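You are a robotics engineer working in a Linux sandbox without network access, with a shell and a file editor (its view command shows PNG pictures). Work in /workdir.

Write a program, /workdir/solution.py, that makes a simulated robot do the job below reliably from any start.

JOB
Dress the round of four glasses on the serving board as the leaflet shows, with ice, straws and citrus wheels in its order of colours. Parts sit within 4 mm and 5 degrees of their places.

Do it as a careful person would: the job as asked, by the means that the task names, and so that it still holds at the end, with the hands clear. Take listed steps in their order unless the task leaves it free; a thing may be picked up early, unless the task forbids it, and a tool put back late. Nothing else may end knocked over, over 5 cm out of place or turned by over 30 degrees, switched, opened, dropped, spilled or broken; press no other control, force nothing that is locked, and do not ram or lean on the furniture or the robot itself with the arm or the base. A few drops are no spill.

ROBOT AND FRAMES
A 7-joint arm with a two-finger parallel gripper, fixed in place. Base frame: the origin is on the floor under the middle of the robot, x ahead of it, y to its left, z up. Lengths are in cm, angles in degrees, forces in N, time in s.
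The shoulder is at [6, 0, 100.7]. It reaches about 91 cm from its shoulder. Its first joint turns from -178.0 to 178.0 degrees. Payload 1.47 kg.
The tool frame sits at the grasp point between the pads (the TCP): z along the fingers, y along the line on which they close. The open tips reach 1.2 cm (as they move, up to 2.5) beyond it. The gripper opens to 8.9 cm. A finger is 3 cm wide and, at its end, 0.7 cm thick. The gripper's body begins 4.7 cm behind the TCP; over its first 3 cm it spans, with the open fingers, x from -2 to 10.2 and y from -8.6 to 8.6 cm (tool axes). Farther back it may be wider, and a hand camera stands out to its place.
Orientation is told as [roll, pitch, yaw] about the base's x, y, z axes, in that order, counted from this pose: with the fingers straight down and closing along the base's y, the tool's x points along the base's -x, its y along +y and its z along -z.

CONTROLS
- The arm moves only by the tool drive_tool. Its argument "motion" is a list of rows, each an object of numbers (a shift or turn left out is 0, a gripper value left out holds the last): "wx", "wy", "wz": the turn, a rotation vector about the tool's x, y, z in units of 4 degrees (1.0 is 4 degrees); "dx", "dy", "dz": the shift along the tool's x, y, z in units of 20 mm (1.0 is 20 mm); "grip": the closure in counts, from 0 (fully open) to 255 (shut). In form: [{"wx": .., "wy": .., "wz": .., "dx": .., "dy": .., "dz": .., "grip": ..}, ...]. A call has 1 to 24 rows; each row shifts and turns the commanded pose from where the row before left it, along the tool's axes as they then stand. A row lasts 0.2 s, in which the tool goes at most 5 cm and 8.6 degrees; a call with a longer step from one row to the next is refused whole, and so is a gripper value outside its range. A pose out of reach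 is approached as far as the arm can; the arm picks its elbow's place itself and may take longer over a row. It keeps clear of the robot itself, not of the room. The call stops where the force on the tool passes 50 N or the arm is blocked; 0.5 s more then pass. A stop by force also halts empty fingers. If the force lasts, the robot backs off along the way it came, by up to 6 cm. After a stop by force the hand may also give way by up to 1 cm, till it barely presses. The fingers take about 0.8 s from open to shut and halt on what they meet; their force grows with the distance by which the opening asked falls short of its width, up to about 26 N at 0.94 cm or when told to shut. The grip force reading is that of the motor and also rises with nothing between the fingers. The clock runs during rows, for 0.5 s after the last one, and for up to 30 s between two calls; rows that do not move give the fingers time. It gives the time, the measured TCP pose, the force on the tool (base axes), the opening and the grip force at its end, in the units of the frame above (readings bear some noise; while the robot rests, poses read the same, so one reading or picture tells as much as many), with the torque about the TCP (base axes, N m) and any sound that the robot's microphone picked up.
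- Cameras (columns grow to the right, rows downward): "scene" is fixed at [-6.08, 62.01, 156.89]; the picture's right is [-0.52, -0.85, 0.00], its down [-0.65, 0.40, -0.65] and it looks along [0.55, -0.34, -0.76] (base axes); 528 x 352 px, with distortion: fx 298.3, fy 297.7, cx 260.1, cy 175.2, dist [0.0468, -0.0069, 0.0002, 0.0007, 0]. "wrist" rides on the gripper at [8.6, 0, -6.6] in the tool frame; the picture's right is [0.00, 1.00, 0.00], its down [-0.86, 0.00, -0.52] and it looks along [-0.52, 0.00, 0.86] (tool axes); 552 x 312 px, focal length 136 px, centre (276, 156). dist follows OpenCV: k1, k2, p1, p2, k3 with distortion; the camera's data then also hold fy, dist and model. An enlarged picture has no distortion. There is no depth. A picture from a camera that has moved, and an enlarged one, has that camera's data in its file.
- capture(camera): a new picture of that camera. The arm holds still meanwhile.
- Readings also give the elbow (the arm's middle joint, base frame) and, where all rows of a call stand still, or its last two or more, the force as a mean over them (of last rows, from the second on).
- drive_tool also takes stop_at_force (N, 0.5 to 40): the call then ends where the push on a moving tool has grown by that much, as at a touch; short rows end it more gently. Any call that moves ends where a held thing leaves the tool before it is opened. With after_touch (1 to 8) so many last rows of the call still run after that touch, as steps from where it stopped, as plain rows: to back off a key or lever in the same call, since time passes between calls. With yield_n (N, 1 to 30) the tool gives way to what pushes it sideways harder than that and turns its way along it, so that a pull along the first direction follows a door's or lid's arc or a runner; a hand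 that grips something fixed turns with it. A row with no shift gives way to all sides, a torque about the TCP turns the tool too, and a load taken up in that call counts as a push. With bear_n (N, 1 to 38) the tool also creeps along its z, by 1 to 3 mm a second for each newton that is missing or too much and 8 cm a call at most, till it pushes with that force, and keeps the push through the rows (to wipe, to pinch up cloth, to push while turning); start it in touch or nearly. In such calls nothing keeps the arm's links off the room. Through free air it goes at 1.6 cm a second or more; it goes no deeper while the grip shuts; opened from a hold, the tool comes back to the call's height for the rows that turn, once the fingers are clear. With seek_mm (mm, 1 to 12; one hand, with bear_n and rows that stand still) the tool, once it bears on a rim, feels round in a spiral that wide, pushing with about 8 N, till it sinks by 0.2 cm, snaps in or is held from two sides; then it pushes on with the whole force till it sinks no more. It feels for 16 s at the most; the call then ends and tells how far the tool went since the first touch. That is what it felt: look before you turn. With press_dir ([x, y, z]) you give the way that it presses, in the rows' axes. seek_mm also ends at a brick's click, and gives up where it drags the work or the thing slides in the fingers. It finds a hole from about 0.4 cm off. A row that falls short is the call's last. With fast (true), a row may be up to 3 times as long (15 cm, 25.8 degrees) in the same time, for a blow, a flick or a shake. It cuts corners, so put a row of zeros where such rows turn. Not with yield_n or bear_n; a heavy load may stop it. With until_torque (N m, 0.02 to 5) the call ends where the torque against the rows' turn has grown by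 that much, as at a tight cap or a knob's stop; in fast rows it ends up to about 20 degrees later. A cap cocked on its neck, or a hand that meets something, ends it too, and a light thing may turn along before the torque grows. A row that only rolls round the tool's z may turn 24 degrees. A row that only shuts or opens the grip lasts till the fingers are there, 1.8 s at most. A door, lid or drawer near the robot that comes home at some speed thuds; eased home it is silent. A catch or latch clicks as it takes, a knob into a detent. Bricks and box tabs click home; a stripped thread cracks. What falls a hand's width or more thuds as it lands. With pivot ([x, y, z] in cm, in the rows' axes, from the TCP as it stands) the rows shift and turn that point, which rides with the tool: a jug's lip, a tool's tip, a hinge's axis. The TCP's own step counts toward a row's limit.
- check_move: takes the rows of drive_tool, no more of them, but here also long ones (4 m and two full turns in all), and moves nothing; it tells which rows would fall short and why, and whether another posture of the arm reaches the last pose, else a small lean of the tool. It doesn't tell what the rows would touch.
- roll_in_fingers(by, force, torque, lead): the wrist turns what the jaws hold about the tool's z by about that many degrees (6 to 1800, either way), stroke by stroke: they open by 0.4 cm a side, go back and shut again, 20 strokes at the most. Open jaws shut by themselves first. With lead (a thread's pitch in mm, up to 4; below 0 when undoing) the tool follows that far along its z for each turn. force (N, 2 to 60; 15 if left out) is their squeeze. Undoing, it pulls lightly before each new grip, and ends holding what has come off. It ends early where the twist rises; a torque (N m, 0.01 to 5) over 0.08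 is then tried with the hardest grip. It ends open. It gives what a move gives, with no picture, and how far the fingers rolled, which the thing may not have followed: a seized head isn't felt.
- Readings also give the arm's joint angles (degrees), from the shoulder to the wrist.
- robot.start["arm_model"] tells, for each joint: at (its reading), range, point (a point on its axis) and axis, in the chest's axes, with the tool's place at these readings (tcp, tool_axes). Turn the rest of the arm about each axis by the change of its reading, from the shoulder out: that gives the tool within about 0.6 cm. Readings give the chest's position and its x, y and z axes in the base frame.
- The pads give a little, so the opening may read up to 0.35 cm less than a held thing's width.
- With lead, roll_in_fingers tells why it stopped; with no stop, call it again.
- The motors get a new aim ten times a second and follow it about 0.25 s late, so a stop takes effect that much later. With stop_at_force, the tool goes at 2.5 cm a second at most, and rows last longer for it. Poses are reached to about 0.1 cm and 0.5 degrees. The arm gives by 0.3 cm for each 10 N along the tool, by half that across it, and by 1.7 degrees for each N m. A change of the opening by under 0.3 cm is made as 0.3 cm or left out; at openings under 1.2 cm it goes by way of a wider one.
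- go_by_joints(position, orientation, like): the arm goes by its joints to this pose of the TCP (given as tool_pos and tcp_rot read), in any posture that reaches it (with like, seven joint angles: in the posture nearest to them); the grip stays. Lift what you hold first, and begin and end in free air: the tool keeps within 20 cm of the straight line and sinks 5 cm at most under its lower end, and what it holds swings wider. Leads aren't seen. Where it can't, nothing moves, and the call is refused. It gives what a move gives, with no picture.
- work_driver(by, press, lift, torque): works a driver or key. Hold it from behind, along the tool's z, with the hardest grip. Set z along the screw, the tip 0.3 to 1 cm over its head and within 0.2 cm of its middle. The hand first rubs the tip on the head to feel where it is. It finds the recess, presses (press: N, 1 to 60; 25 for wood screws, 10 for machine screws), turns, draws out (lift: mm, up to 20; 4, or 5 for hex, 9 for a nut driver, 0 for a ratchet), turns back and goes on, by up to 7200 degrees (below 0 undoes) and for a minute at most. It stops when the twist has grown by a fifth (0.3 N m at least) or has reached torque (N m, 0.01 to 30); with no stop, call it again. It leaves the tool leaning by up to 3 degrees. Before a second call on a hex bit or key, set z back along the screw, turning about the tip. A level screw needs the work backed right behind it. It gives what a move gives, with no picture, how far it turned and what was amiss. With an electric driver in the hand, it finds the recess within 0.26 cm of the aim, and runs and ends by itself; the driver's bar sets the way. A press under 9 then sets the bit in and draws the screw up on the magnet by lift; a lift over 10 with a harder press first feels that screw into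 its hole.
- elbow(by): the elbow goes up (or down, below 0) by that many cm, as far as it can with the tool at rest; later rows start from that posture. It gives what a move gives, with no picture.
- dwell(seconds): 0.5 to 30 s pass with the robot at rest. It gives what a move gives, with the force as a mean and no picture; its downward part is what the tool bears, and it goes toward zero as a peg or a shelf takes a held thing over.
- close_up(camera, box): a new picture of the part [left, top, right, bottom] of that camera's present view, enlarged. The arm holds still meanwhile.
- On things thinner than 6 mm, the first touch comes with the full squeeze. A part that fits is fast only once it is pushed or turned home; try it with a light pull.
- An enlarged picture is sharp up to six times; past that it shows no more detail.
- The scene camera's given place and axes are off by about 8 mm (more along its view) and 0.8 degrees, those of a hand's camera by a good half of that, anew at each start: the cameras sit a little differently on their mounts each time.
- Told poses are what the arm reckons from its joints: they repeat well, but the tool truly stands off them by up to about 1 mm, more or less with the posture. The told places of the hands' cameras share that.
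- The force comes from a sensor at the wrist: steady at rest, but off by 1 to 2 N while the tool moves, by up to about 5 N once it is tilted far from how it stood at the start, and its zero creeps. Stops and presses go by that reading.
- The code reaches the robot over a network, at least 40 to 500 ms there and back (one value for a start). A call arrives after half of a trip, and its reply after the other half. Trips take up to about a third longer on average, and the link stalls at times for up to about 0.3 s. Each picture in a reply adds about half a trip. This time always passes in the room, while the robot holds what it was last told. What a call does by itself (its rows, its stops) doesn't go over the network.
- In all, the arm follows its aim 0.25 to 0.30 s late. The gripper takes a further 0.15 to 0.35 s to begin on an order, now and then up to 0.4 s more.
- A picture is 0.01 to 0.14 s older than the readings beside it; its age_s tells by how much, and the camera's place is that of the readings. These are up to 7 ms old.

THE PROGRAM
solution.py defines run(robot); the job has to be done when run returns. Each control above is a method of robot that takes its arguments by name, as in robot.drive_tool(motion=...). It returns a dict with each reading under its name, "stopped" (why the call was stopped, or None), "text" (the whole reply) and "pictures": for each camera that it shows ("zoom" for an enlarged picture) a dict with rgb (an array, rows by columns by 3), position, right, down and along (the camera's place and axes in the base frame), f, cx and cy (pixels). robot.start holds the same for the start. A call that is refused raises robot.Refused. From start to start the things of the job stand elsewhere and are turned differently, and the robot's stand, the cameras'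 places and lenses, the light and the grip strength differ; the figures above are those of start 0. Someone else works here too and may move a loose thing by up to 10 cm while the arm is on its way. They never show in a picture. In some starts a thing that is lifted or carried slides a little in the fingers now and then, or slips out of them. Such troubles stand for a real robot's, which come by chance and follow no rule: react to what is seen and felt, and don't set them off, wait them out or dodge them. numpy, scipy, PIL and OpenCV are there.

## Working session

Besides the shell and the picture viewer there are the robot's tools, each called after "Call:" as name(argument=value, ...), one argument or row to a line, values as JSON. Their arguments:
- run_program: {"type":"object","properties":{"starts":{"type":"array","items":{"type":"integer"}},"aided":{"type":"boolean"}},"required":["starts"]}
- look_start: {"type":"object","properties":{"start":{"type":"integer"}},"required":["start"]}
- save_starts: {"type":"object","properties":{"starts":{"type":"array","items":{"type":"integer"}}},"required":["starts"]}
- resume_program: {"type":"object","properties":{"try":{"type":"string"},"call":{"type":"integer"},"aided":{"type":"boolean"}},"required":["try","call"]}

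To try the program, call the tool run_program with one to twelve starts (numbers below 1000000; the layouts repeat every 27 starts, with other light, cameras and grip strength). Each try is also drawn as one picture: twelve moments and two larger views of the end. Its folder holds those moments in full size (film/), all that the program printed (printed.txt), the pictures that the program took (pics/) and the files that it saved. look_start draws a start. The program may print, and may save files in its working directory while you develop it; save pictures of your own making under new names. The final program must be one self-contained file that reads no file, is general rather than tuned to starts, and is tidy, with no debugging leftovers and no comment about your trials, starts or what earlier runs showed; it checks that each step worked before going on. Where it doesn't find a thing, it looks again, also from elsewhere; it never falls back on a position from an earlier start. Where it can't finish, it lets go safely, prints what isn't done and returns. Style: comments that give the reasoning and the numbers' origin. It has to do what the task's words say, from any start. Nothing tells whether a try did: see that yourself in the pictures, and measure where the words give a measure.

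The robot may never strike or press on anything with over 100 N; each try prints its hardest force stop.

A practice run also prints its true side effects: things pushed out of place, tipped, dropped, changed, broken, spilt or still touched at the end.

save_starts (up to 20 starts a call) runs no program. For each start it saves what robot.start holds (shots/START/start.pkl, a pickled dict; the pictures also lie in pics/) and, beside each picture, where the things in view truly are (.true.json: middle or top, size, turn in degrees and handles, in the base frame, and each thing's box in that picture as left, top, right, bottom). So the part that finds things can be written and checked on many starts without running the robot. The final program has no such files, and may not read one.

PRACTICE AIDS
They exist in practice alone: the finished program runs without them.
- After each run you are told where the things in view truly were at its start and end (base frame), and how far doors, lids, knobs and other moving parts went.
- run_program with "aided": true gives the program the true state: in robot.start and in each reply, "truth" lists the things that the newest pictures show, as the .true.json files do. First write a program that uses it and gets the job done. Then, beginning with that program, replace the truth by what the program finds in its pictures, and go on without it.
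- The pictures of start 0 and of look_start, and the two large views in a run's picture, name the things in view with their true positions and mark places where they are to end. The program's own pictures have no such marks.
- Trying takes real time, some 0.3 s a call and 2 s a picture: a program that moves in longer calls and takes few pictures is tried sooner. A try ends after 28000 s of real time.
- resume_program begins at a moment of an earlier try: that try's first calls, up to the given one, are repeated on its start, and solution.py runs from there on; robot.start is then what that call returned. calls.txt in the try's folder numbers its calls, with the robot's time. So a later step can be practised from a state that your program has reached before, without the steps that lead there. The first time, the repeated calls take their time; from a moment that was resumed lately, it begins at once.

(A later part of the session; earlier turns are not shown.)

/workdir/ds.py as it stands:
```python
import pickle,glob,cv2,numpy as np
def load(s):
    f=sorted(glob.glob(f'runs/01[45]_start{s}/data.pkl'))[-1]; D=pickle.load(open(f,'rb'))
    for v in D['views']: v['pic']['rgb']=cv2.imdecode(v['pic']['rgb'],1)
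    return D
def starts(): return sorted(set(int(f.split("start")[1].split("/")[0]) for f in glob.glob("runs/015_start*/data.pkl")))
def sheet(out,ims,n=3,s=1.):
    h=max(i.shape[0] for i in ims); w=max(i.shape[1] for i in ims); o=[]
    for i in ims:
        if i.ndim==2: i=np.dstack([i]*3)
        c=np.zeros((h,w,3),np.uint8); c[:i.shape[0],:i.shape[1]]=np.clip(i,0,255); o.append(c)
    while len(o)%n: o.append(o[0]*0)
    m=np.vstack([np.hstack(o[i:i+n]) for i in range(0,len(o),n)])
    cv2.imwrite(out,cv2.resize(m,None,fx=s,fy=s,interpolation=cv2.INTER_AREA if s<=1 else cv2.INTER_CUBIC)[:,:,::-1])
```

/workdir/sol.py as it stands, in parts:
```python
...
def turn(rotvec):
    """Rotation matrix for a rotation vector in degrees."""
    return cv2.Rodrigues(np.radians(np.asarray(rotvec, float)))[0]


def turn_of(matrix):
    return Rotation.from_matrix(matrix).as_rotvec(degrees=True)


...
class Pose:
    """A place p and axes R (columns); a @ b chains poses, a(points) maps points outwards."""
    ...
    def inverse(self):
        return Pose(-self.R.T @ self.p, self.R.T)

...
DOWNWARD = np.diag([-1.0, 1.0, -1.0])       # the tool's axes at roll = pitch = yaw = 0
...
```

```bash
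cd /workdir && awk '/== ice 0/,0' runs/024_start3/log.txt | grep -v "measure\|pick \[\|find_rim\|LIKE" | cut -c1-175 | head -120
```

```text
[144 p48 251s] == ice 0
[148 p50 257s]  choose ice polar 52 42 84 -32 5 cost 0.01
[156 p51 271s]  picked w 2.8
[159 p51 276s]  carried polar 61 54 102 -108 5
[160 p52 276s]    fit ice regard [53] sup 0.73 mv -0.00 -0.03 -0.15 rot -0.2 -0.1 -0.0 err -0.04 -0.04 0.04 tilt 0.4/1 yaw 0.5
[165 p53 288s]  lower rest -0.04 F -0.1 0.1 -0.5 T -0.01 -0.01 0.01
[171 p55 296s]    fit ice ice_is_right [55, 56] sup 0.50 0.41 mv -0.02 0.11 0.06 rot -0.0 -0.0 -19.3 err -0.48 0.39 -0.02 tilt 0.0/0 yaw 1.2
[171 p55 296s]  WRONG ice 0 -0.02 0.11 0.06 yaw -19.3 tilt 0.0
[182 p57 316s]    fit ice ice_is_right [57, 58] sup 0.42 0.46 mv 0.04 -0.16 0.04 rot 0.0 -0.0 -5.0 err -0.71 0.30 -0.04 tilt 0.0/0 yaw -0.6
[182 p57 316s]  WRONG ice 0 0.04 -0.16 0.04 yaw -5.0 tilt 0.0
[193 p59 334s]    fit ice ice_is_right [59, 60] sup 0.54 0.25 mv -0.04 -0.05 -0.04 rot -0.0 -0.0 -1.9 err -0.66 0.30 -0.12 tilt 0.0/0 yaw 0.5
[193 p59 334s] TROUBLE in ice_is_right the ice block can't be made out in the glass
[199 p61 344s]    fit ice ice_is_right [61, 62] sup 0.38 0.39 mv 0.01 -0.11 0.05 rot 0.0 -0.0 -2.2 err -0.71 0.26 -0.02 tilt 0.0/0 yaw 0.2
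[199 p61 344s] TROUBLE in ice_is_right the ice block can't be made out in the glass
[205 p63 354s]  choose ice polar 2 45 84 -13 5 cost 0.00
[213 p64 368s]  picked w 2.8
[214 p64 369s] TROUBLE in carry the ice slipped out of the fingers
[220 p66 378s]  ! search_round
[224 p68 383s]   leads ('ice', None) 0.88 0.82 0.78 0.69 0.48 0.40
[228 p70 388s]  ! search_round
[232 p72 392s]   leads ('ice', None) 0.88 0.82 0.69 0.51 0.47 0.47
[236 p74 398s]  ! search_round
[240 p76 402s]   leads ('ice', None) 0.88 0.82 0.69 0.50 0.47 0.47
[244 p78 408s]  choose ice polar 48 63 84 -21 5 cost 0.00
[252 p79 423s]  picked w 2.8
[255 p79 429s]  carried polar 61 54 102 73 5
[256 p80 429s]    fit ice regard [81] sup 0.55 mv -0.01 -0.02 -0.14 rot 0.1 -1.0 -0.0 err -0.02 -0.03 -0.02 tilt 0.9/1 yaw -0.3
[259 p81 436s]  lower rest 3.90 F -0.2 0.3 0.4 T -0.04 -0.02 0.01
[262 p81 441s]  carried polar 61 54 102 72 4
[263 p82 441s]    fit ice regard [83] sup 0.78 mv 0.00 -0.01 -0.05 rot 0.1 0.2 -0.0 err -0.03 -0.05 -0.08 tilt 0.2/1 yaw 0.4
[266 p83 448s]  lower rest 3.88 F 0.2 0.3 0.7 T -0.03 0.02 0.02
[269 p83 454s]  carried polar 61 54 102 72 4
[270 p84 454s]    fit ice regard [85] sup 0.80 mv -0.00 -0.03 0.01 rot 0.0 -0.2 -0.0 err -0.01 -0.03 -0.13 tilt 0.2/1 yaw 0.4
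[273 p85 460s]  lower rest 3.88 F 0.2 0.3 1.0 T 0.01 0.02 0.02
[276 p85 466s]  carried polar 61 54 102 72 3
[277 p86 466s]    fit ice regard [87] sup 0.82 mv 0.00 0.00 0.08 rot 0.1 0.3 -0.0 err -0.06 0.00 -0.07 tilt 0.5/1 yaw 0.3
[280 p87 472s]  lower rest 3.85 F 0.1 0.5 0.9 T -0.04 0.02 0.02
[283 p87 478s]  carried polar 61 54 102 72 4
[284 p88 478s]    fit ice regard [89] sup 0.81 mv -0.01 0.00 -0.06 rot 0.1 -1.7 0.0 err 0.02 -0.08 -0.06 tilt 1.6/1 yaw 0.4
[287 p89 484s]  lower rest 3.94 F 0.3 0.4 0.5 T -0.03 0.05 0.01
[295 p89 503s] == ice 1
[300 p91 509s]  choose ice polar 48 62 84 -20 5 cost 0.00
[310 p94 525s]  choose ice polar 48 62 84 -20 5 cost 0.00
[320 p97 539s]  choose ice polar 48 62 84 -20 5 cost 0.00
[328 p98 553s]  picked w 2.8
[331 p98 559s]  carried polar 53 52 102 -99 5
[332 p99 559s]    fit ice regard [100] sup 0.68 mv -0.01 -0.02 -0.13 rot -0.2 -1.2 -0.0 err -0.16 0.03 -0.05 tilt 1.5/0 yaw -0.4
[337 p100 570s]  lower rest 0.02 F 0.2 0.0 -0.2 T 0.01 0.04 0.02
[343 p102 579s]    fit ice ice_is_right [102, 103] sup 0.47 0.61 mv -0.37 0.25 0.09 rot -0.0 -0.0 4.4 err -0.12 0.03 0.01 tilt 0.0/0 yaw -2.2
[343 p102 579s]  WRONG ice 1 -0.37 0.25 0.09 yaw 4.4 tilt 0.0
[354 p104 600s]    fit ice ice_is_right [104, 105] sup 0.72 0.83 mv -0.05 -0.03 0.10 rot -0.0 -0.0 3.0 err 0.02 -0.04 0.02 tilt 0.0/0 yaw 0.5
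[354 p104 600s]  WRONG ice 1 -0.05 -0.03 0.10 yaw 3.0 tilt 0.0
[365 p106 618s]    fit ice ice_is_right [106, 107] sup 0.53 0.92 mv -0.11 -0.05 0.01 rot -0.0 -0.0 0.2 err 0.00 0.04 -0.07 tilt 0.0/0 yaw 0.6
[365 p106 618s]  RIGHT ice 1 -0.11 -0.05 0.01 yaw 0.2 tilt 0.0
[365 p106 618s] == ice 2
[369 p108 624s]  ! search_round
[373 p110 632s]   leads ('ice', None) 0.88 0.82 0.69 0.50 0.49 0.47
[377 p112 639s]  ! search_round
[382 p114 645s]   leads ('ice', None) 0.88 0.69 0.50 0.49 0.47 0.47
[386 p116 650s]  choose ice polar 23 36 78 -68 -25 cost 0.32
[392 p117 660s] TROUBLE in pick the fingers met something on their way to the ice
[399 p119 670s]  ! search_round
[403 p121 674s]   leads ('ice', None) 0.88 0.69 0.50 0.47 0.46 0.45
[407 p123 679s]  choose ice polar 72 38 77 62 -25 cost 0.54
[413 p124 689s] TROUBLE in pick the fingers met something on their way to the ice
[420 p126 699s]  ! search_round
[424 p128 705s]   leads ('ice', None) 0.69 0.50 0.49 0.46 0.46 0.46
[428 p130 710s]  ! search_round
[432 p132 719s]   leads ('ice', None) 0.69 0.54 0.50 0.46 0.46 0.45
[436 p134 723s]  ! search_round
[440 p136 730s]   leads ('ice', None) 0.79 0.69 0.51 0.50 0.48 0.47
[444 p138 734s]  ! search_round
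[448 p140 743s]   leads ('ice', None) 0.79 0.69 0.51 0.50 0.47 0.47
[452 p142 747s]  ! search_round
[456 p144 756s]   leads ('ice', None) 0.79 0.69 0.50 0.48 0.46 0.46
[460 p146 760s]  ! search_round
[464 p148 769s]   leads ('ice', None) 0.79 0.69 0.50 0.47 0.46 0.44
[468 p150 773s]  ! search_round
[472 p152 779s]   leads ('ice', None) 0.69 0.52 0.51 0.50 0.48 0.48
[476 p154 784s]  ! search_round
[480 p156 791s]   leads ('ice', None) 0.69 0.52 0.50 0.48 0.47 0.45
[480 p156 791s] TROUBLE in locate no ice was found
[482 p156 797s] == ice 3
[486 p158 800s]  ! search_round
[490 p160 804s]   leads ('ice', None) 0.69 0.50 0.50 0.49 0.49 0.49
[494 p162 809s]  ! search_round
[498 p164 818s]   leads ('ice', None) 0.69 0.53 0.50 0.49 0.46 0.46
[502 p166 824s]  ! search_round
[506 p168 832s]   leads ('ice', None) 0.69 0.50 0.50 0.49 0.46 0.46
[510 p170 839s]  ! search_round
[514 p172 843s]   leads ('ice', None) 0.75 0.69 0.50 0.49 0.46 0.43
[518 p174 848s]  ! search_round
[522 p176 853s]   leads ('ice', None) 0.69 0.67 0.50 0.49 0.46 0.43
[526 p178 859s]  choose ice polar 3 44 77 29 -20 cost 0.15
[534 p179 875s]  picked w 2.8
[537 p179 882s]  carried polar 32 53 102 101 70
[538 p180 882s]    fit ice regard [181] sup 0.61 mv -0.00 0.02 0.22 rot 0.2 -0.7 -0.0 err -0.18 -0.07 0.30 tilt 1.0/179 yaw 0.4
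[543 p181 892s]  lower rest -0.02 F 1.4 1.1 -0.3 T -0.08 0.03 0.24
[551 p183 904s]    fit ice ice_is_right [183, 184] sup 0.61 0.74 mv -0.10 -0.28 0.07 rot 0.0 -0.0 -10.4 err -0.13 0.04 -0.01 tilt 0.0/180 yaw -0.9
[551 p183 904s]  WRONG ice 3 0.10 0.28 0.07 yaw -10.4 tilt 0.0
[562 p185 925s]    fit ice ice_is_right [185, 186] sup 0.72 0.69 mv 0.03 -0.01 0.01 rot -0.0 0.0 -1.0 err 0.04 0.08 -0.06 tilt 0.0/180 yaw -0.6
[562 p185 925s]  RIGHT ice 3 -0.03 0.01 0.01 yaw -1.0 tilt 0.0
[562 p185 925s] == straw 0
[566 p187 930s]  choose green straw polar 15 66 94 0 15 cost 0.00
[573 p188 943s]  picked w 0.68
[575 p188 946s] TROUBLE in carry the green straw slipped out of the fingers
[581 p190 956s]  ! search_round
[585 p192 961s]   leads ('straw', 'green') 0.82
[589 p194 967s]  ! search_round
[593 p196 972s]   leads ('straw', 'green') 0.32
[615 p207 999s]   leads ('straw', 'green') 
[639 p219 1028s]   leads ('straw', 'green') 
[639 p219 1028s] TROUBLE in locate no green straw was found
[641 p219 1034s] == straw 1
[645 p221 1040s]  choose orange straw polar 8 57 94 7 15 cost 0.00
[652 p222 1053s]  picked w 0.68
[655 p222 1060s]  carried polar 52 54 111 -9 15
[656 p223 1060s]    fit straw regard [224] sup 1.00 mv -0.00 -0.03 -0.00 rot 0.1 0.1 0.0 err -0.06 -0.02 0.11 tilt 0.2/0
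[661 p224 1075s]  lower rest 0.14 F 0.6 0.1 1.0 T -0.03 0.11 0.02
[667 p226 1084s]    fit straw straw_is_right [226, 227] sup 1.00 0.73 mv -0.20 -0.33 0.07 rot 0.3 -0.3 -0.0 err -0.04 -0.05 -0.01 tilt 0.5/1
```

```bash
cd /workdir && cat pv.py && python pv.py 024_start3 55 56 59 60
```

```text
from sol import *
from ds import sheet
import pickle,glob
def loadrun(name):
    D=pickle.load(open(glob.glob(f'runs/{name}/data.pkl')[0],'rb')); return D
def getview(D,i):
    d=D['views'][i]
    if 'V' not in d:
        p=dict(d['pic']); p['rgb']=cv2.imdecode(p['png'],1); v=View(p,d['mount']); d['V']=v
        if d['tool'] is not None and 'dist' not in p:
            v.fingers=finger_mask(v,Pose(*d['tool']),d['width'])
    return d['V']
def dots(v,uv,k=1,col=(0,255,0),im=None):
    if im is None: im=np.ascontiguousarray(cv2.resize(v.rgb,None,fx=k,fy=k,interpolation=cv2.INTER_CUBIC))
    for p in uv: cv2.circle(im,tuple(np.round(((np.clip(p,-999,2000)+.5)*k-.5)*16).astype(int)),14,col,-1,cv2.LINE_AA,4)
    return im
def model(v,kind,pose):
    if kind=='glass': return v.project(pose(circle(RIM_R,40)[0]))
    if kind=='ice': uv,n,u=block_outline(v,block_edges(.5),pose,True); u=u|block_outline(v,block_edges(.5),pose,False)[2]; return uv[u]
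    if kind=='straw': uv,n,u,_=cylinder_outline(v,pose.p,pose.axis,STRAW_R,STRAW_H,np.linspace(0,19,20)); return uv[u]
    if kind=='wheel': a=pose.R[:,1]; uv,n,u,_=cylinder_outline(v,pose.p+a*WHEEL_T/2,a,WHEEL_R,WHEEL_T,np.linspace(.2,.5,4)); return uv[u]
    if kind=='board': return v.project(pose(board_edges()[0]))
def show(D,i,k=1):
    v=getview(D,i); im=dots(v,[],k)
    if v.fingers is not None:
        for c in cv2.findContours(np.uint8(v.fingers),cv2.RETR_LIST,cv2.CHAIN_APPROX_SIMPLE)[0]: cv2.polylines(im,[np.int32(c*k)],True,(0,160,255),1)
    last={}
    for c in D['cases']:
        if i in c['views'] and (c['kind'] not in last or np.nanmean(c['sup'])>np.nanmean(last[c['kind']]['sup'])): last[c['kind']]=c
    for c in last.values():
        dots(v,model(v,c['kind'],Pose(*c['pose'])),k,(255,0,0),im); dots(v,model(v,c['kind'],Pose(*c['out'])),k,(0,255,0),im)
    cv2.putText(im,str(i),(3,14),0,.5,(255,255,0),1); return im
if __name__=='__main__':
    import sys
    ims=[]
    for a in sys.argv[1:]:
        if 'start' in a: D=loadrun(a)
        else: ims.append(show(D,int(a)))
    sheet('v/a.png',ims,3 if len(ims)>4 else 2,1 if len(ims)>4 else 1.4)
```

View /workdir/v/a.png

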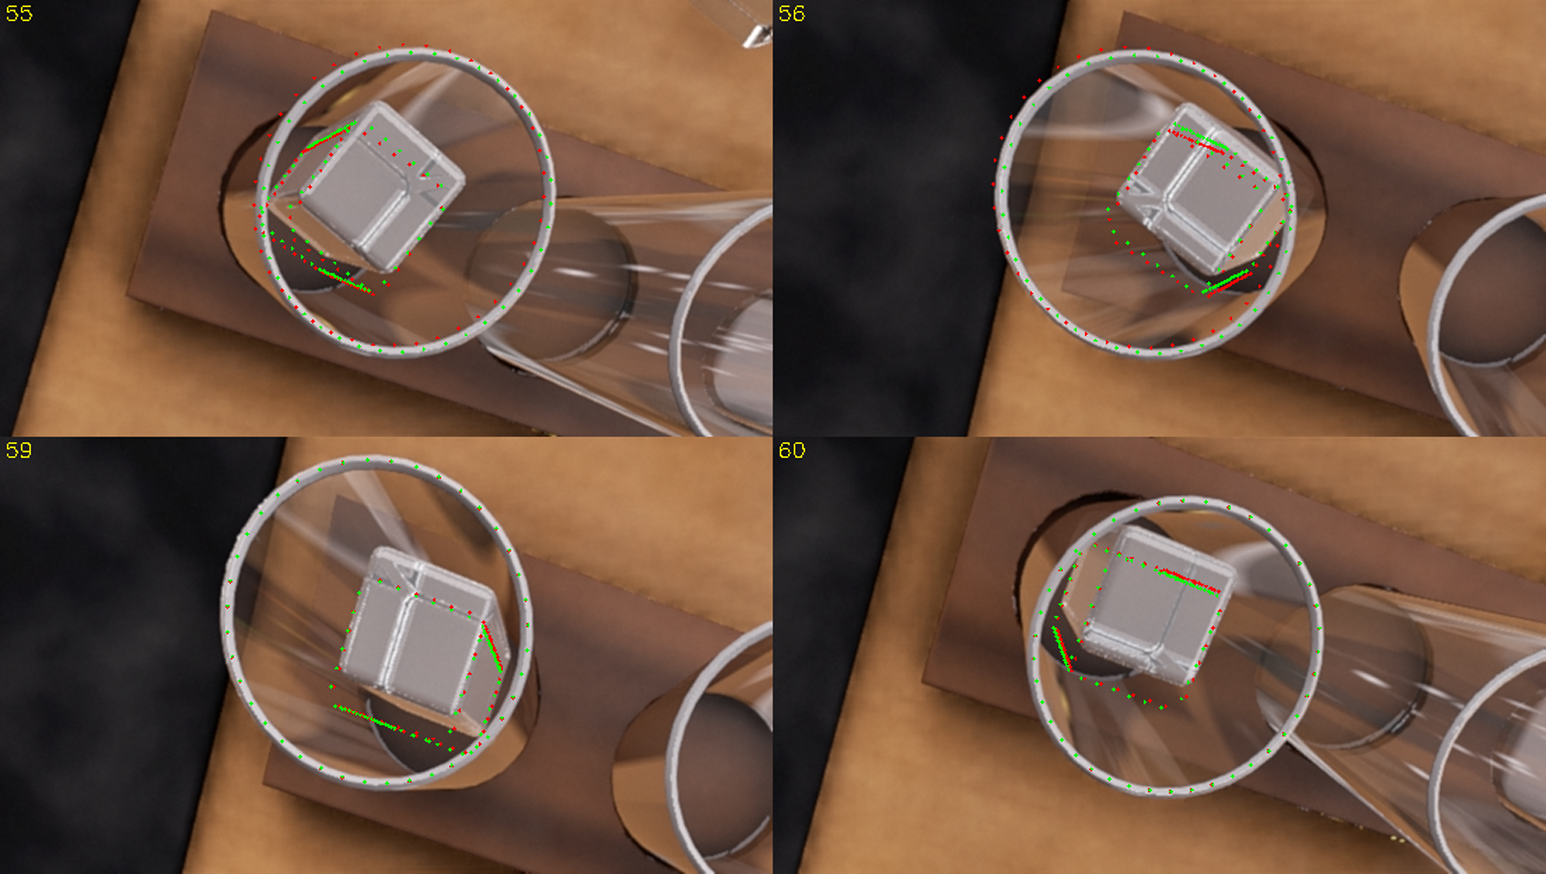

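```bash
cd /workdir && grep -H "slipped\|left the tool" runs/*/log.txt runs/*/printed.txt | cut -c1-160; cat > g3.py <<'E'
import pickle,sys,numpy as np
for r,a,b in (('024_start5',160,163),('024_start3',211,215),('024_start3',571,576)):
    d=pickle.load(open(f'runs/{r}/data.pkl','rb')); L=d['log']
    for e in L[a-1:b]:
        print(r,e['n'],e['name'],len(e['args'].get('motion',[])),e.get('clock'),e.get('tool_pos'),e.get('grip_width'),e.get('grasp_force'),e.get('stopped'),[l for l in e['text'].split('\n') if 'sound' in l or 'thud' in l])
E
python g3.py; grep -H "regard" runs/02[34]*/log.txt runs/01[78]*/log.txt | awk '{for(i=1;i<=NF;i++) if($i=="mv"){ if(($(i+3)>0.5)||($(i+3)<-0.5)) print $0}}' | cut -c1-190
```

```text
runs/024_start3/log.txt:[214 p64 369s] STOP stopped in row 4: the held thing left the tool; the commanded pose is now the measured one
runs/024_start3/log.txt:[214 p64 369s] TROUBLE in carry the ice slipped out of the fingers
runs/024_start3/log.txt:[575 p188 946s] STOP the held thing left the tool; the commanded pose is now the measured one
runs/024_start3/log.txt:[575 p188 946s] TROUBLE in carry the green straw slipped out of the fingers
runs/024_start5/log.txt:[162 p51 253s] STOP stopped in row 6: the held thing left the tool; the commanded pose is now the measured one
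runs/024_start5/log.txt:[162 p51 253s] TROUBLE in pick the ice slipped out of the fingers
runs/024_start8/log.txt:[391 p103 551s] STOP stopped in row 10: the held thing left the tool; the commanded pose is now the measured one
runs/024_start8/log.txt:[391 p103 551s] TROUBLE in lower the orange straw slipped out of the fingers
runs/024_start8/log.txt:[425 p113 598s] STOP stopped in row 7: the held thing left the tool; the commanded pose is now the measured one
runs/024_start8/log.txt:[425 p113 598s] TROUBLE in lower the orange straw slipped out of the fingers
runs/008_start14/printed.txt:STOP stopped in row 2: the held thing left the tool; the commanded pose is now the measured one
runs/024_start3/printed.txt:Glass 1: the ice slipped out of the fingers.
runs/024_start3/printed.txt:Glass 1: the green straw slipped out of the fingers.
runs/024_start5/printed.txt:Glass 1: the ice slipped out of the fingers.
runs/024_start8/printed.txt:Glass 2: the orange straw slipped out of the fingers.
runs/024_start8/printed.txt:Glass 2: the orange straw slipped out of the fingers.
024_start5 160 drive_tool 6 249.2 [27.26, -23.23, 84.3] 4.8 0.0 None []
024_start5 161 drive_tool 1 251.3 [27.26, -23.24, 84.31] 2.82 28.2 None []
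024_start5 162 drive_tool 6 253.3 [27.29, -23.24, 88.3] 0.0 20.9 stopped in row 6: the held thing left the tool; the commanded pose is now the measured one []
024_start5 163 drive_tool 1 255.1 [27.29, -23.25, 88.29] 0.8 0.1 None []
024_start3 211 drive_tool 6 363.4 [51.18, 1.78, 84.22] 4.8 0.1 None []
024_start3 212 drive_tool 1 365.6 [51.15, 1.77, 84.19] 2.8 28.1 None []
024_start3 213 drive_tool 6 367.7 [51.09, 1.76, 88.23] 2.8 27.6 None []
024_start3 214 drive_tool 5 369.4 [51.11, 1.84, 99.13] 0.0 18.5 stopped in row 4: the held thing left the tool; the commanded pose is now the measured one []
024_start3 215 drive_tool 1 371.4 [51.11, 1.85, 99.1] 0.8 0.0 None []
024_start3 571 drive_tool 10 938.5 [69.86, 16.56, 93.64] 2.6 0.0 None []
024_start3 572 drive_tool 1 940.2 [69.85, 16.56, 93.67] 0.68 6.4 None []
024_start3 573 drive_tool 9 942.9 [69.84, 16.68, 100.68] 0.68 6.3 None []
024_start3 574 drive_tool 4 944.6 [67.01, 15.95, 112.6] 0.68 6.0 None []
024_start3 575 go_by_joints 0 946.5 [45.99, 42.42, 113.04] 0.4 0.0 the held thing left the tool; the commanded pose is now the measured one ['heard: thud']
024_start3 576 drive_tool 1 947.9 [47.23, 41.32, 112.92] 1.2 0.1 None []
runs/024_start5/log.txt:[471 p130 748s]    fit wheel regard [131] sup 0.67 mv 0.00 -0.10 -0.54 rot 0.1 -0.0 0.0 err 0.03 -0.09 0.05 tilt 0.4/1 yaw -0.1
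runs/018_start1/log.txt:[295 p77 414s]    fit ice regard [78] sup 0.85 mv 0.01 -0.02 -1.44 rot -0.2 2.3 -0.0 err -0.23 -0.04 -1.46 tilt 1.9/1 yaw 0.2
runs/018_start1/log.txt:[369 p95 527s]    fit straw regard [96] sup 0.96 mv 0.15 -0.02 -2.49 rot 0.2 2.2 -0.0 err -0.15 -0.05 -2.51 tilt 2.1/0
runs/018_start1/log.txt:[421 p109 608s]    fit straw regard [110] sup 0.98 mv 0.16 0.01 -2.86 rot 0.2 2.4 -0.0 err -0.15 0.02 -2.85 tilt 2.3/0
runs/018_start2/log.txt:[114 p34 173s]    fit glass regard [35] sup 1.00 mv -0.08 -0.02 -0.52 rot 0.0 0.1 0.0 err 0.05 0.01 -0.01 tilt 0.5/0
runs/018_start2/log.txt:[347 p89 527s]    fit straw regard [90] sup 0.98 mv 0.05 0.02 -0.65 rot -0.0 0.6 -0.0 err -0.11 0.01 -0.79 tilt 0.8/0
runs/018_start2/log.txt:[354 p91 533s]    fit straw regard [92] sup 0.98 mv 0.05 0.02 -0.67 rot -0.0 0.6 -0.0 err -0.05 0.04 -0.88 tilt 0.8/0
runs/018_start2/log.txt:[387 p100 583s]    fit straw regard [101] sup 0.98 mv -0.01 0.03 -0.90 rot 0.2 0.7 0.0 err -0.17 0.02 -1.00 tilt 0.7/0
runs/018_start2/log.txt:[427 p111 638s]    fit straw regard [112] sup 0.95 mv 0.09 -0.02 -0.78 rot 0.2 0.8 0.0 err -0.01 -0.01 -0.76 tilt 1.1/1
```

```bash
cd /workdir; tail -qn1 runs/024_*/printed.txt; ls -ld --time-style=full-iso runs/024_* runs/025_* | awk '{print $7,$9}'; cat > g4.py <<'E'
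from sol import *
import pickle
def P(e): return Pose(e['tool_pos'],Rotation.from_euler('xyz',e['tcp_rot'],degrees=True).as_matrix()@DOWNWARD)
for r in ('024_start7','024_start12','024_start5'):
    L=[e for e in pickle.load(open(f'runs/{r}/data.pkl','rb'))['log'] if 'tool_pos' in e]
    E=[]
    for a,b in zip(L,L[1:]):
        m=b['args'].get('motion')
        if not m or b['stopped']: E.append(None); continue
        g=P(a)
        for row in m: g=g@Pose([2*row.get(k,0) for k in('dx','dy','dz')],turn([4*row.get(k,0) for k in('wx','wy','wz')]))
        e=g.inverse()@P(b); E.append((np.r_[e.p,turn_of(e.R)],'stop_at_force' in b['args'],'grip' in m[0],b['n']))
    for name,sel in (('plain',lambda e:not e[1] and not e[2]),('touch',lambda e:e[1]),('grip',lambda e:e[2])):
        X=np.array([e[0] for e in E if e and sel(e)]); print(r,name,len(X),'rms',X.std(0).round(2),'max',np.abs(X).max(0).round(2))
    Y=np.array([(a[0],b[0]) for a,b in zip(E,E[1:]) if a and b]); print('corr',[round(np.corrcoef(Y[:,0,k],Y[:,1,k])[0,1],2) for k in range(6)])
    if r=='024_start7':
        for e in E:
            if e and 322<=e[3]<=405: print(e[3],e[0].round(2),e[1],e[2])
E
python g4.py
```

```text
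calls 770 pics 244 clock 1198 real 1236
calls 882 pics 292 clock 1440 real 1353
calls 524 pics 149 clock 831 real 846
calls 680 pics 193 clock 1005 real 1055
calls 620 pics 176 clock 924 real 955
calls 661 pics 194 clock 878 real 896
18:36:31.242085527 runs/024_start12
18:38:24.826090318 runs/024_start3
18:29:40.906068220 runs/024_start5
18:33:24.434077648 runs/024_start6
18:31:33.010072948 runs/024_start7
18:30:47.814071042 runs/024_start8
21:05:43.594463122 runs/025_start12
21:05:51.910463473 runs/025_start3
21:05:55.646463631 runs/025_start32
21:05:58.738463761 runs/025_start35
21:06:01.082463860 runs/025_start5
21:05:44.554463163 runs/025_start6
21:05:37.814462879 runs/025_start7
21:07:15.322466991 runs/025_start8
024_start7 plain 139 rms [0.05 0.05 0.06 0.12 0.14 0.15] max [0.14 0.14 0.18 0.4  0.54 0.47]
024_start7 touch 63 rms [0.05 0.05 0.06 0.14 0.13 0.19] max [0.16 0.22 0.17 0.33 0.4  0.42]
024_start7 grip 62 rms [0.02 0.04 0.03 0.09 0.09 0.1 ] max [0.08 0.16 0.11 0.38 0.4  0.5 ]
corr [np.float64(-0.31), np.float64(-0.29), np.float64(-0.19), np.float64(-0.1), np.float64(-0.23), np.float64(-0.32)]
322 [ 0.01 -0.   -0.04 -0.03  0.2  -0.19] False True
323 [-0.01  0.02 -0.03  0.    0.    0.  ] False False
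324 [ 0.03  0.01 -0.09 -0.    0.1  -0.  ] False False
326 [-0.03 -0.1   0.03 -0.01 -0.14  0.02] False False
329 [ 0.01 -0.05 -0.07 -0.07  0.54 -0.04] False False
331 [-0.    0.02 -0.08  0.09 -0.36  0.06] False False
332 [-0.1  -0.08  0.05  0.    0.    0.  ] True False
336 [ 0.01  0.06 -0.07 -0.01  0.17  0.09] False False
337 [ 0.01 -0.02  0.1  -0.   -0.01  0.05] True False
338 [ 0.02  0.01 -0.03 -0.01  0.07  0.09] True False
340 [-0.    0.    0.01  0.07  0.   -0.47] False True
341 [ 0.01 -0.01 -0.02  0.1   0.   -0.  ] False False
346 [-0.01 -0.01  0.    0.06 -0.1   0.09] False True
349 [-0.03 -0.04 -0.05  0.01  0.32 -0.14] False False
350 [-0.02  0.04  0.08  0.06 -0.12  0.09] True False
351 [ 0.01 -0.01 -0.02  0.    0.    0.  ] False True
352 [-0.02 -0.05 -0.1   0.02  0.01 -0.1 ] False False
356 [-0.03 -0.03 -0.17 -0.27  0.17  0.18] False False
357 [-0.03  0.    0.12  0.22 -0.21  0.3 ] True False
358 [-0.02 -0.01 -0.   -0.2   0.07 -0.21] True False
360 [0. 0. 0. 0. 0. 0.] False True
361 [-0.05 -0.03 -0.03  0.    0.    0.  ] False False
366 [ 0.04  0.02 -0.11  0.    0.    0.  ] False True
369 [-0.   -0.04 -0.12 -0.26  0.09  0.08] False False
370 [-0.   -0.01 -0.    0.18 -0.11 -0.32] True False
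371 [-0.    0.01  0.07  0.    0.    0.  ] False True
372 [ 0.03 -0.04  0.    0.01 -0.   -0.1 ] False False
373 [ 0.01  0.04  0.09 -0.01  0.    0.1 ] False False
377 [-0.04 -0.02  0.01 -0.07 -0.13  0.01] False False
378 [ 0.08  0.04  0.1  -0.04 -0.07  0.01] True False
379 [ 0.07  0.01  0.03 -0.07 -0.13  0.01] True False
381 [0. 0. 0. 0. 0. 0.] False True
382 [ 0.06 -0.08 -0.05  0.    0.1  -0.  ] False False
387 [ 0.04  0.   -0.   -0.16  0.   -0.09] False True
390 [ 0.02 -0.03 -0.15  0.04  0.13 -0.12] False False
391 [-0.06 -0.03  0.03  0.01  0.13 -0.03] True False
392 [ 0.01 -0.   -0.01  0.04 -0.    0.19] False True
393 [-0.04  0.07  0.03  0.    0.    0.  ] False False
394 [ 0.01 -0.02  0.03  0.    0.    0.  ] False False
398 [ 0.02 -0.02  0.01 -0.11 -0.02 -0.09] False False
399 [-0.05  0.02  0.08 -0.06 -0.11 -0.05] True False
400 [-0.08 -0.05  0.09 -0.21 -0.12 -0.09] True False
402 [-0.02  0.01  0.01  0.2   0.4  -0.  ] False True
403 [-0.02 -0.05  0.    0.1   0.   -0.  ] False False
024_start12 plain 144 rms [0.05 0.05 0.06 0.14 0.12 0.15] max [0.17 0.19 0.17 0.41 0.42 0.5 ]
024_start12 touch 74 rms [0.04 0.04 0.06 0.15 0.16 0.17] max [0.11 0.1  0.17 0.47 0.53 0.48]
024_start12 grip 58 rms [0.02 0.04 0.02 0.11 0.09 0.11] max [0.1  0.13 0.15 0.4  0.4  0.39]
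corr [np.float64(-0.26), np.float64(-0.21), np.float64(-0.29), np.float64(-0.25), np.float64(-0.22), np.float64(-0.33)]
024_start5 plain 119 rms [0.05 0.05 0.06 0.13 0.14 0.14] max [0.19 0.13 0.16 0.6  0.4  0.5 ]
024_start5 touch 51 rms [0.05 0.04 0.05 0.16 0.19 0.18] max [0.15 0.14 0.12 0.55 0.43 0.44]
024_start5 grip 52 rms [0.02 0.03 0.02 0.13 0.12 0.11] max [0.08 0.1  0.07 0.47 0.5  0.48]
corr [np.float64(-0.19), np.float64(-0.2), np.float64(-0.22), np.float64(-0.34), np.float64(-0.29), np.float64(-0.3)]
```

```bash
cd /workdir && sed -n '/== ice 2/,/== ice 3/p' runs/024_start3/log.txt | grep -v "leads\|search_round" | cut -c1-175 | head -30; python pv.py 024_start3 116 117 118 119 124 125
```

```text
[365 p106 618s] == ice 2
[369 p108 624s]    fit ice measure [108, 109] sup 0.48 0.44 mv -0.93 -0.21 -0.10 rot -0.2 0.0 -0.0 err -15.52 -11.08 -4.48 tilt 90.0/0 yaw 35.9
[375 p111 636s] LIKE 41 2 0 121 3 40 -9 got 48 2 -7 121 4 40 -10
[377 p112 639s]    fit ice measure [112, 113] sup 0.02 0.01 mv -0.01 -0.10 -0.04 rot 0.0 0.0 -2.1 err 10.46 -3.94 -2.35 tilt 0.0/0 yaw -16.8
[377 p112 639s] LIKE 38 4 0 100 3 59 -12 got 45 5 -7 100 4 59 -12
[386 p116 650s]    fit ice measure [116, 117] sup 0.55 0.51 mv -0.31 -0.02 0.26 rot -0.1 0.0 -0.0 err -6.54 20.14 0.36 tilt 90.0/90 yaw -18.1
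[386 p116 650s]  choose ice polar 23 36 78 -68 -25 cost 0.32
[390 p117 656s]    fit ice pick [118] sup 0.55 mv 0.00 0.03 0.51 rot 0.1 0.0 0.0 err -19.76 6.16 0.36 tilt 90.0/90 yaw -18.6
[392 p117 660s] TROUBLE in pick the fingers met something on their way to the ice
[399 p119 670s]    fit ice measure [119, 120] sup 0.43 0.53 mv 0.29 -0.02 -0.36 rot -0.3 0.0 -0.0 err 0.82 21.01 0.06 tilt 90.0/90 yaw 1.6
[407 p123 679s]    fit ice measure [123, 124] sup 0.56 0.56 mv -0.13 -0.08 -0.20 rot 0.4 0.0 -0.0 err -2.52 -14.03 0.29 tilt 90.0/90 yaw 11.4
[407 p123 679s]  choose ice polar 72 38 77 62 -25 cost 0.54
[411 p124 685s]    fit ice pick [125] sup 0.61 mv -0.00 -0.01 -0.26 rot -0.2 -0.0 -0.0 err -14.31 -2.49 0.29 tilt 90.0/90 yaw 14.0
[413 p124 689s] TROUBLE in pick the fingers met something on their way to the ice
[420 p126 699s]    fit ice measure [126, 127] sup 0.54 0.33 mv -0.62 0.04 -0.00 rot -0.3 0.0 -0.0 err -2.44 -14.32 0.91 tilt 90.0/90 yaw 17.1
[428 p130 710s]    fit ice measure [130, 131] sup 0.40 0.49 mv -0.52 -0.08 -0.08 rot -0.0 0.0 0.0 err -17.51 -5.39 -4.74 tilt 90.0/0 yaw 41.9
[436 p134 723s]    fit ice measure [134, 135] sup 0.47 0.51 mv -0.14 0.10 -0.02 rot -0.5 0.0 -0.0 err -7.08 -12.26 0.39 tilt 90.0/90 yaw 1.2
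[444 p138 734s]    fit ice measure [138, 139] sup 0.47 0.35 mv 0.00 -0.06 0.08 rot -0.0 0.0 0.0 err -17.94 -3.50 -5.18 tilt 90.0/0 yaw -14.8
[452 p142 747s]    fit ice measure [142, 143] sup 0.41 0.49 mv -0.46 -0.05 -0.07 rot -0.1 0.0 -0.0 err -15.80 -10.51 -4.72 tilt 90.0/0 yaw 43.5
[460 p146 760s]    fit ice measure [146, 147] sup 0.39 0.57 mv -0.49 -0.08 -0.06 rot -0.1 -0.0 0.0 err -13.15 -15.38 -4.72 tilt 90.0/0 yaw 10.2
[468 p150 773s]    fit ice measure [150, 151] sup 0.18 0.20 mv -0.10 0.10 -0.08 rot -0.0 0.0 -0.5 err 1.18 -15.39 3.05 tilt 0.0/90 yaw 0.5
[476 p154 784s]    fit ice measure [154, 155] sup 0.34 0.37 mv 0.05 -0.26 -0.48 rot -0.0 0.0 1.4 err 1.98 20.54 2.48 tilt 0.0/90 yaw 7.6
[480 p156 791s] TROUBLE in locate no ice was found
[482 p156 797s] == ice 3
```

View /workdir/v/a.png

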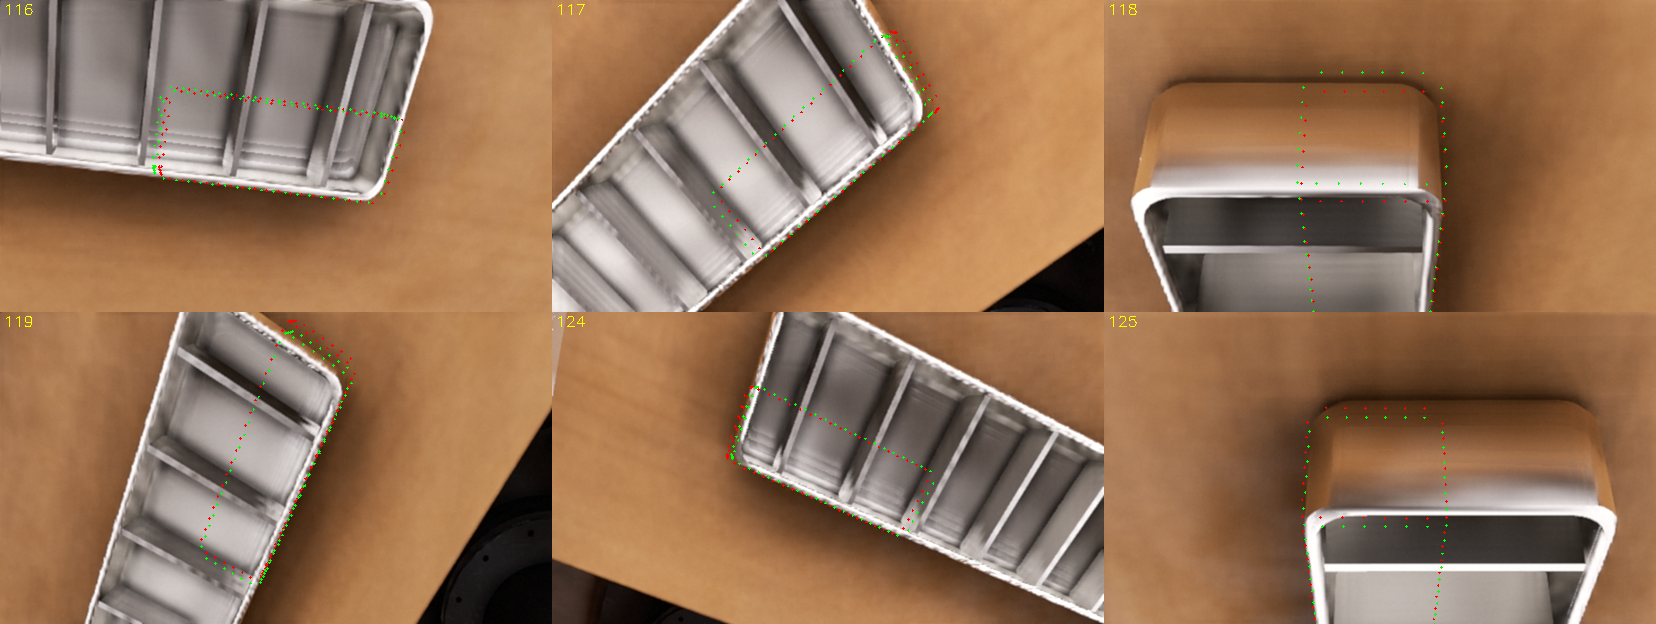

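```bash
cd /workdir && sed -n '/== ice 1/,/picked/p' runs/024_start3/log.txt | cut -c1-165; echo; sed -n '/== ice 0/,/== straw 0/p' runs/024_start6/log.txt | grep "is_right\|TROUBLE\|==" | grep -v find_rim | cut -c1-165 | head -20; echo; sed -n '/== straw 1/,/== straw 2/p' runs/024_start8/log.txt | grep -v "measure\|find_rim\|LIKE" | cut -c1-165 | head -30; python pv.py 024_start3 93 96 024_start8 104 105 024_start12 146 152
```

```text
[295 p89 503s] == ice 1
[296 p89 504s] LIKE 55 2 0 122 -3 40 9 got 49 2 6 122 -4 40 10
[300 p91 509s]    fit ice measure [91, 92] sup 0.78 0.72 mv -0.15 -0.03 -0.08 rot -0.0 0.0 0.2 err -0.08 0.02 0.05 tilt 0.2/0 yaw 0.2
[300 p91 509s]  choose ice polar 48 62 84 -20 5 cost 0.00
[304 p92 515s]    fit ice pick [93] sup 0.31 mv -0.10 -0.02 0.00 rot 0.0 -0.0 -0.1 err -0.18 -0.04 0.05 tilt 0.2/0 yaw 0.0
[304 p92 515s] TROUBLE in pick the ice is no longer where it was measured
[310 p94 525s]    fit ice measure [94, 95] sup 0.86 0.69 mv -0.02 -0.01 -0.01 rot -0.0 0.0 -0.3 err -0.10 0.01 0.04 tilt 0.2/0 yaw -0.1
[310 p94 525s]  choose ice polar 48 62 84 -20 5 cost 0.00
[314 p95 530s]    fit ice pick [96] sup 0.28 mv -0.10 -0.02 0.00 rot 0.0 -0.0 0.3 err -0.20 -0.04 0.04 tilt 0.2/0 yaw 0.2
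[314 p95 530s] TROUBLE in pick the ice is no longer where it was measured
[320 p97 539s]    fit ice measure [97, 98] sup 0.72 0.83 mv 0.01 -0.00 -0.05 rot 0.0 0.0 0.2 err -0.10 0.01 -0.01 tilt 0.2/0 yaw 0.1
[320 p97 539s]  choose ice polar 48 62 84 -20 5 cost 0.00
[324 p98 544s]    fit ice pick [99] sup 0.50 mv -0.13 0.04 -0.00 rot -0.0 -0.0 -0.3 err -0.22 0.02 -0.01 tilt 0.2/0 yaw -0.2
[328 p98 553s]  picked w 2.8

[165 p52 240s] == ice 0
[192 p59 277s]    fit ice ice_is_right [59, 60] sup 0.63 0.81 mv -0.00 -0.02 0.01 rot 0.0 0.0 0.2 err 0.03 -0.04 -0.14 tilt 0.0/0 yaw -0.5
[192 p59 277s] == ice 1
[219 p66 312s]    fit ice ice_is_right [66, 67] sup 0.44 0.31 mv -0.01 -0.42 -0.04 rot 0.0 0.0 -28.3 err 0.09 -0.26 -0.19 tilt 0.0/0 yaw -0.0
[219 p66 312s] TROUBLE in ice_is_right the ice block can't be made out in the glass
[225 p68 319s]    fit ice ice_is_right [68, 69] sup 0.22 0.29 mv 0.06 -0.08 -0.04 rot 0.0 0.0 26.2 err -0.29 -0.26 -0.19 tilt 0.0/0 yaw -35.5
[225 p68 319s] TROUBLE in ice_is_right the ice block can't be made out in the glass
[327 p99 469s] == ice 2
[355 p106 508s]    fit ice ice_is_right [106, 107] sup 0.78 0.72 mv -0.20 0.22 0.00 rot 0.0 0.0 62.4 err 0.04 -0.01 -0.15 tilt 0.0/0 yaw -0.3
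[366 p108 528s]    fit ice ice_is_right [108, 109] sup 0.75 0.81 mv -0.06 0.02 0.05 rot 0.0 -0.0 -1.6 err 0.01 -0.03 -0.11 tilt 0.0/0 yaw -0.3
[366 p108 528s] == ice 3
[393 p115 570s]    fit ice ice_is_right [115, 116] sup 0.84 0.63 mv -0.13 -0.24 0.09 rot 0.0 -0.0 -22.6 err -0.02 -0.01 -0.06 tilt 0.0/180 yaw -0.3
[404 p117 589s]    fit ice ice_is_right [117, 118] sup 0.58 0.83 mv -0.01 0.06 -0.01 rot 0.0 0.0 -4.7 err 0.05 -0.01 -0.17 tilt 0.0/180 yaw -0.4
[415 p119 604s]    fit ice ice_is_right [119, 120] sup 0.58 0.56 mv -0.10 0.10 0.01 rot 0.0 -0.0 -1.0 err 0.10 -0.09 -0.14 tilt 0.0/180 yaw 0.3
[415 p119 604s] == straw 0

[350 p93 483s] == straw 1
[354 p95 487s]  choose orange straw polar -62 49 94 2 15 cost 0.00
[357 p96 490s]    fit straw pick [97] sup 1.00 mv 0.13 -0.01 -0.00 rot 0.1 -0.0 -0.0 err 0.16 0.01 0.05 tilt 0.1/0
[361 p96 498s]  picked w 0.53
[364 p96 504s]  carried polar -8 50 111 14 15
[365 p97 504s]    fit straw regard [98] sup 0.58 mv -0.00 0.02 -0.00 rot 0.3 0.6 0.0 err 0.10 0.07 0.03 tilt 0.6/0
[370 p98 517s]  lower rest -0.35 F 0.4 0.2 -0.3 T -0.04 0.04 -0.01
[376 p100 523s]    fit straw straw_is_right [100, 101] sup 0.73 0.89 mv -2.47 -1.00 -0.15 rot -1.9 -8.3 84.5 err 0.03 0.17 -0.03 tilt 7.7/8
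[376 p100 523s]  WRONG straw 1 -2.47 -1.00 -0.15 yaw -5.2 tilt 7.7
[376 p100 523s]  choose orange straw polar -5 48 95 6 14 cost 0.00
[379 p101 526s]    fit straw pick [102] sup 0.51 mv 0.01 0.05 -0.00 rot -0.7 0.0 -0.0 err 0.11 0.08 -0.02 tilt 8.3/8
[383 p101 536s]  picked w 0.48
[385 p101 538s]  carried polar -8 50 111 14 10
[386 p102 538s]    fit straw regard [103] sup 0.30 mv -0.00 -0.01 -0.00 rot -0.6 0.6 0.0 err -0.06 0.03 -0.05 tilt 0.9/1
[391 p103 551s] TROUBLE in lower the orange straw slipped out of the fingers
[397 p105 559s]    fit straw straw_is_right [105, 106] sup 0.31 0.58 mv 0.53 -0.10 0.05 rot -2.5 1.7 0.0 err 0.17 -0.11 -0.00 tilt 3.0/3
[397 p105 559s] TROUBLE in straw_is_right the straw can't be made out in the glass
[403 p107 569s]    fit straw straw_is_right [107, 108] sup 0.34 0.69 mv -0.18 -0.54 0.37 rot 0.3 -1.9 0.0 err 0.05 -0.04 0.31 tilt 1.9/3
[403 p107 569s]  WRONG straw 1 -0.18 -0.54 0.37 yaw -0.0 tilt 1.9
[403 p107 569s]  choose orange straw polar -8 49 96 -1 16 cost 0.00
[406 p108 572s]    fit straw pick [109] sup 0.27 mv -0.23 -0.36 0.00 rot 1.5 0.0 -0.0 err -0.18 -0.16 0.32 tilt 0.8/3
[412 p110 580s]    fit straw straw_is_right [110, 111] sup 0.65 0.52 mv 0.21 -0.83 -0.02 rot 2.2 0.7 0.0 err 0.04 -0.00 -0.07 tilt 2.4/3
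[412 p110 580s]  WRONG straw 1 0.21 -0.83 -0.02 yaw 0.0 tilt 2.4
[412 p110 580s]  choose orange straw polar -8 49 95 -1 12 cost 0.00
[415 p111 583s]    fit straw pick [112] sup 0.51 mv 0.04 -0.16 -0.00 rot 0.5 -0.0 0.0 err 0.08 -0.09 -0.07 tilt 2.7/3
[419 p111 593s]  picked w 0.48
[421 p111 595s]  carried polar -8 50 111 14 10
[422 p112 595s]    fit straw regard [113] sup 0.56 mv -0.00 0.02 -0.00 rot 0.4 0.3 -0.0 err -0.07 0.15 -0.05 tilt 0.7/0
[425 p113 598s] TROUBLE in lower the orange straw slipped out of the fingers
[431 p115 606s]    fit straw straw_is_right [115, 116] sup 0.05 0.63 mv -1.54 -6.53 -0.41 rot 12.6 -21.4 83.3 err 4.41 -4.05 3.97 tilt 22.7/148
```

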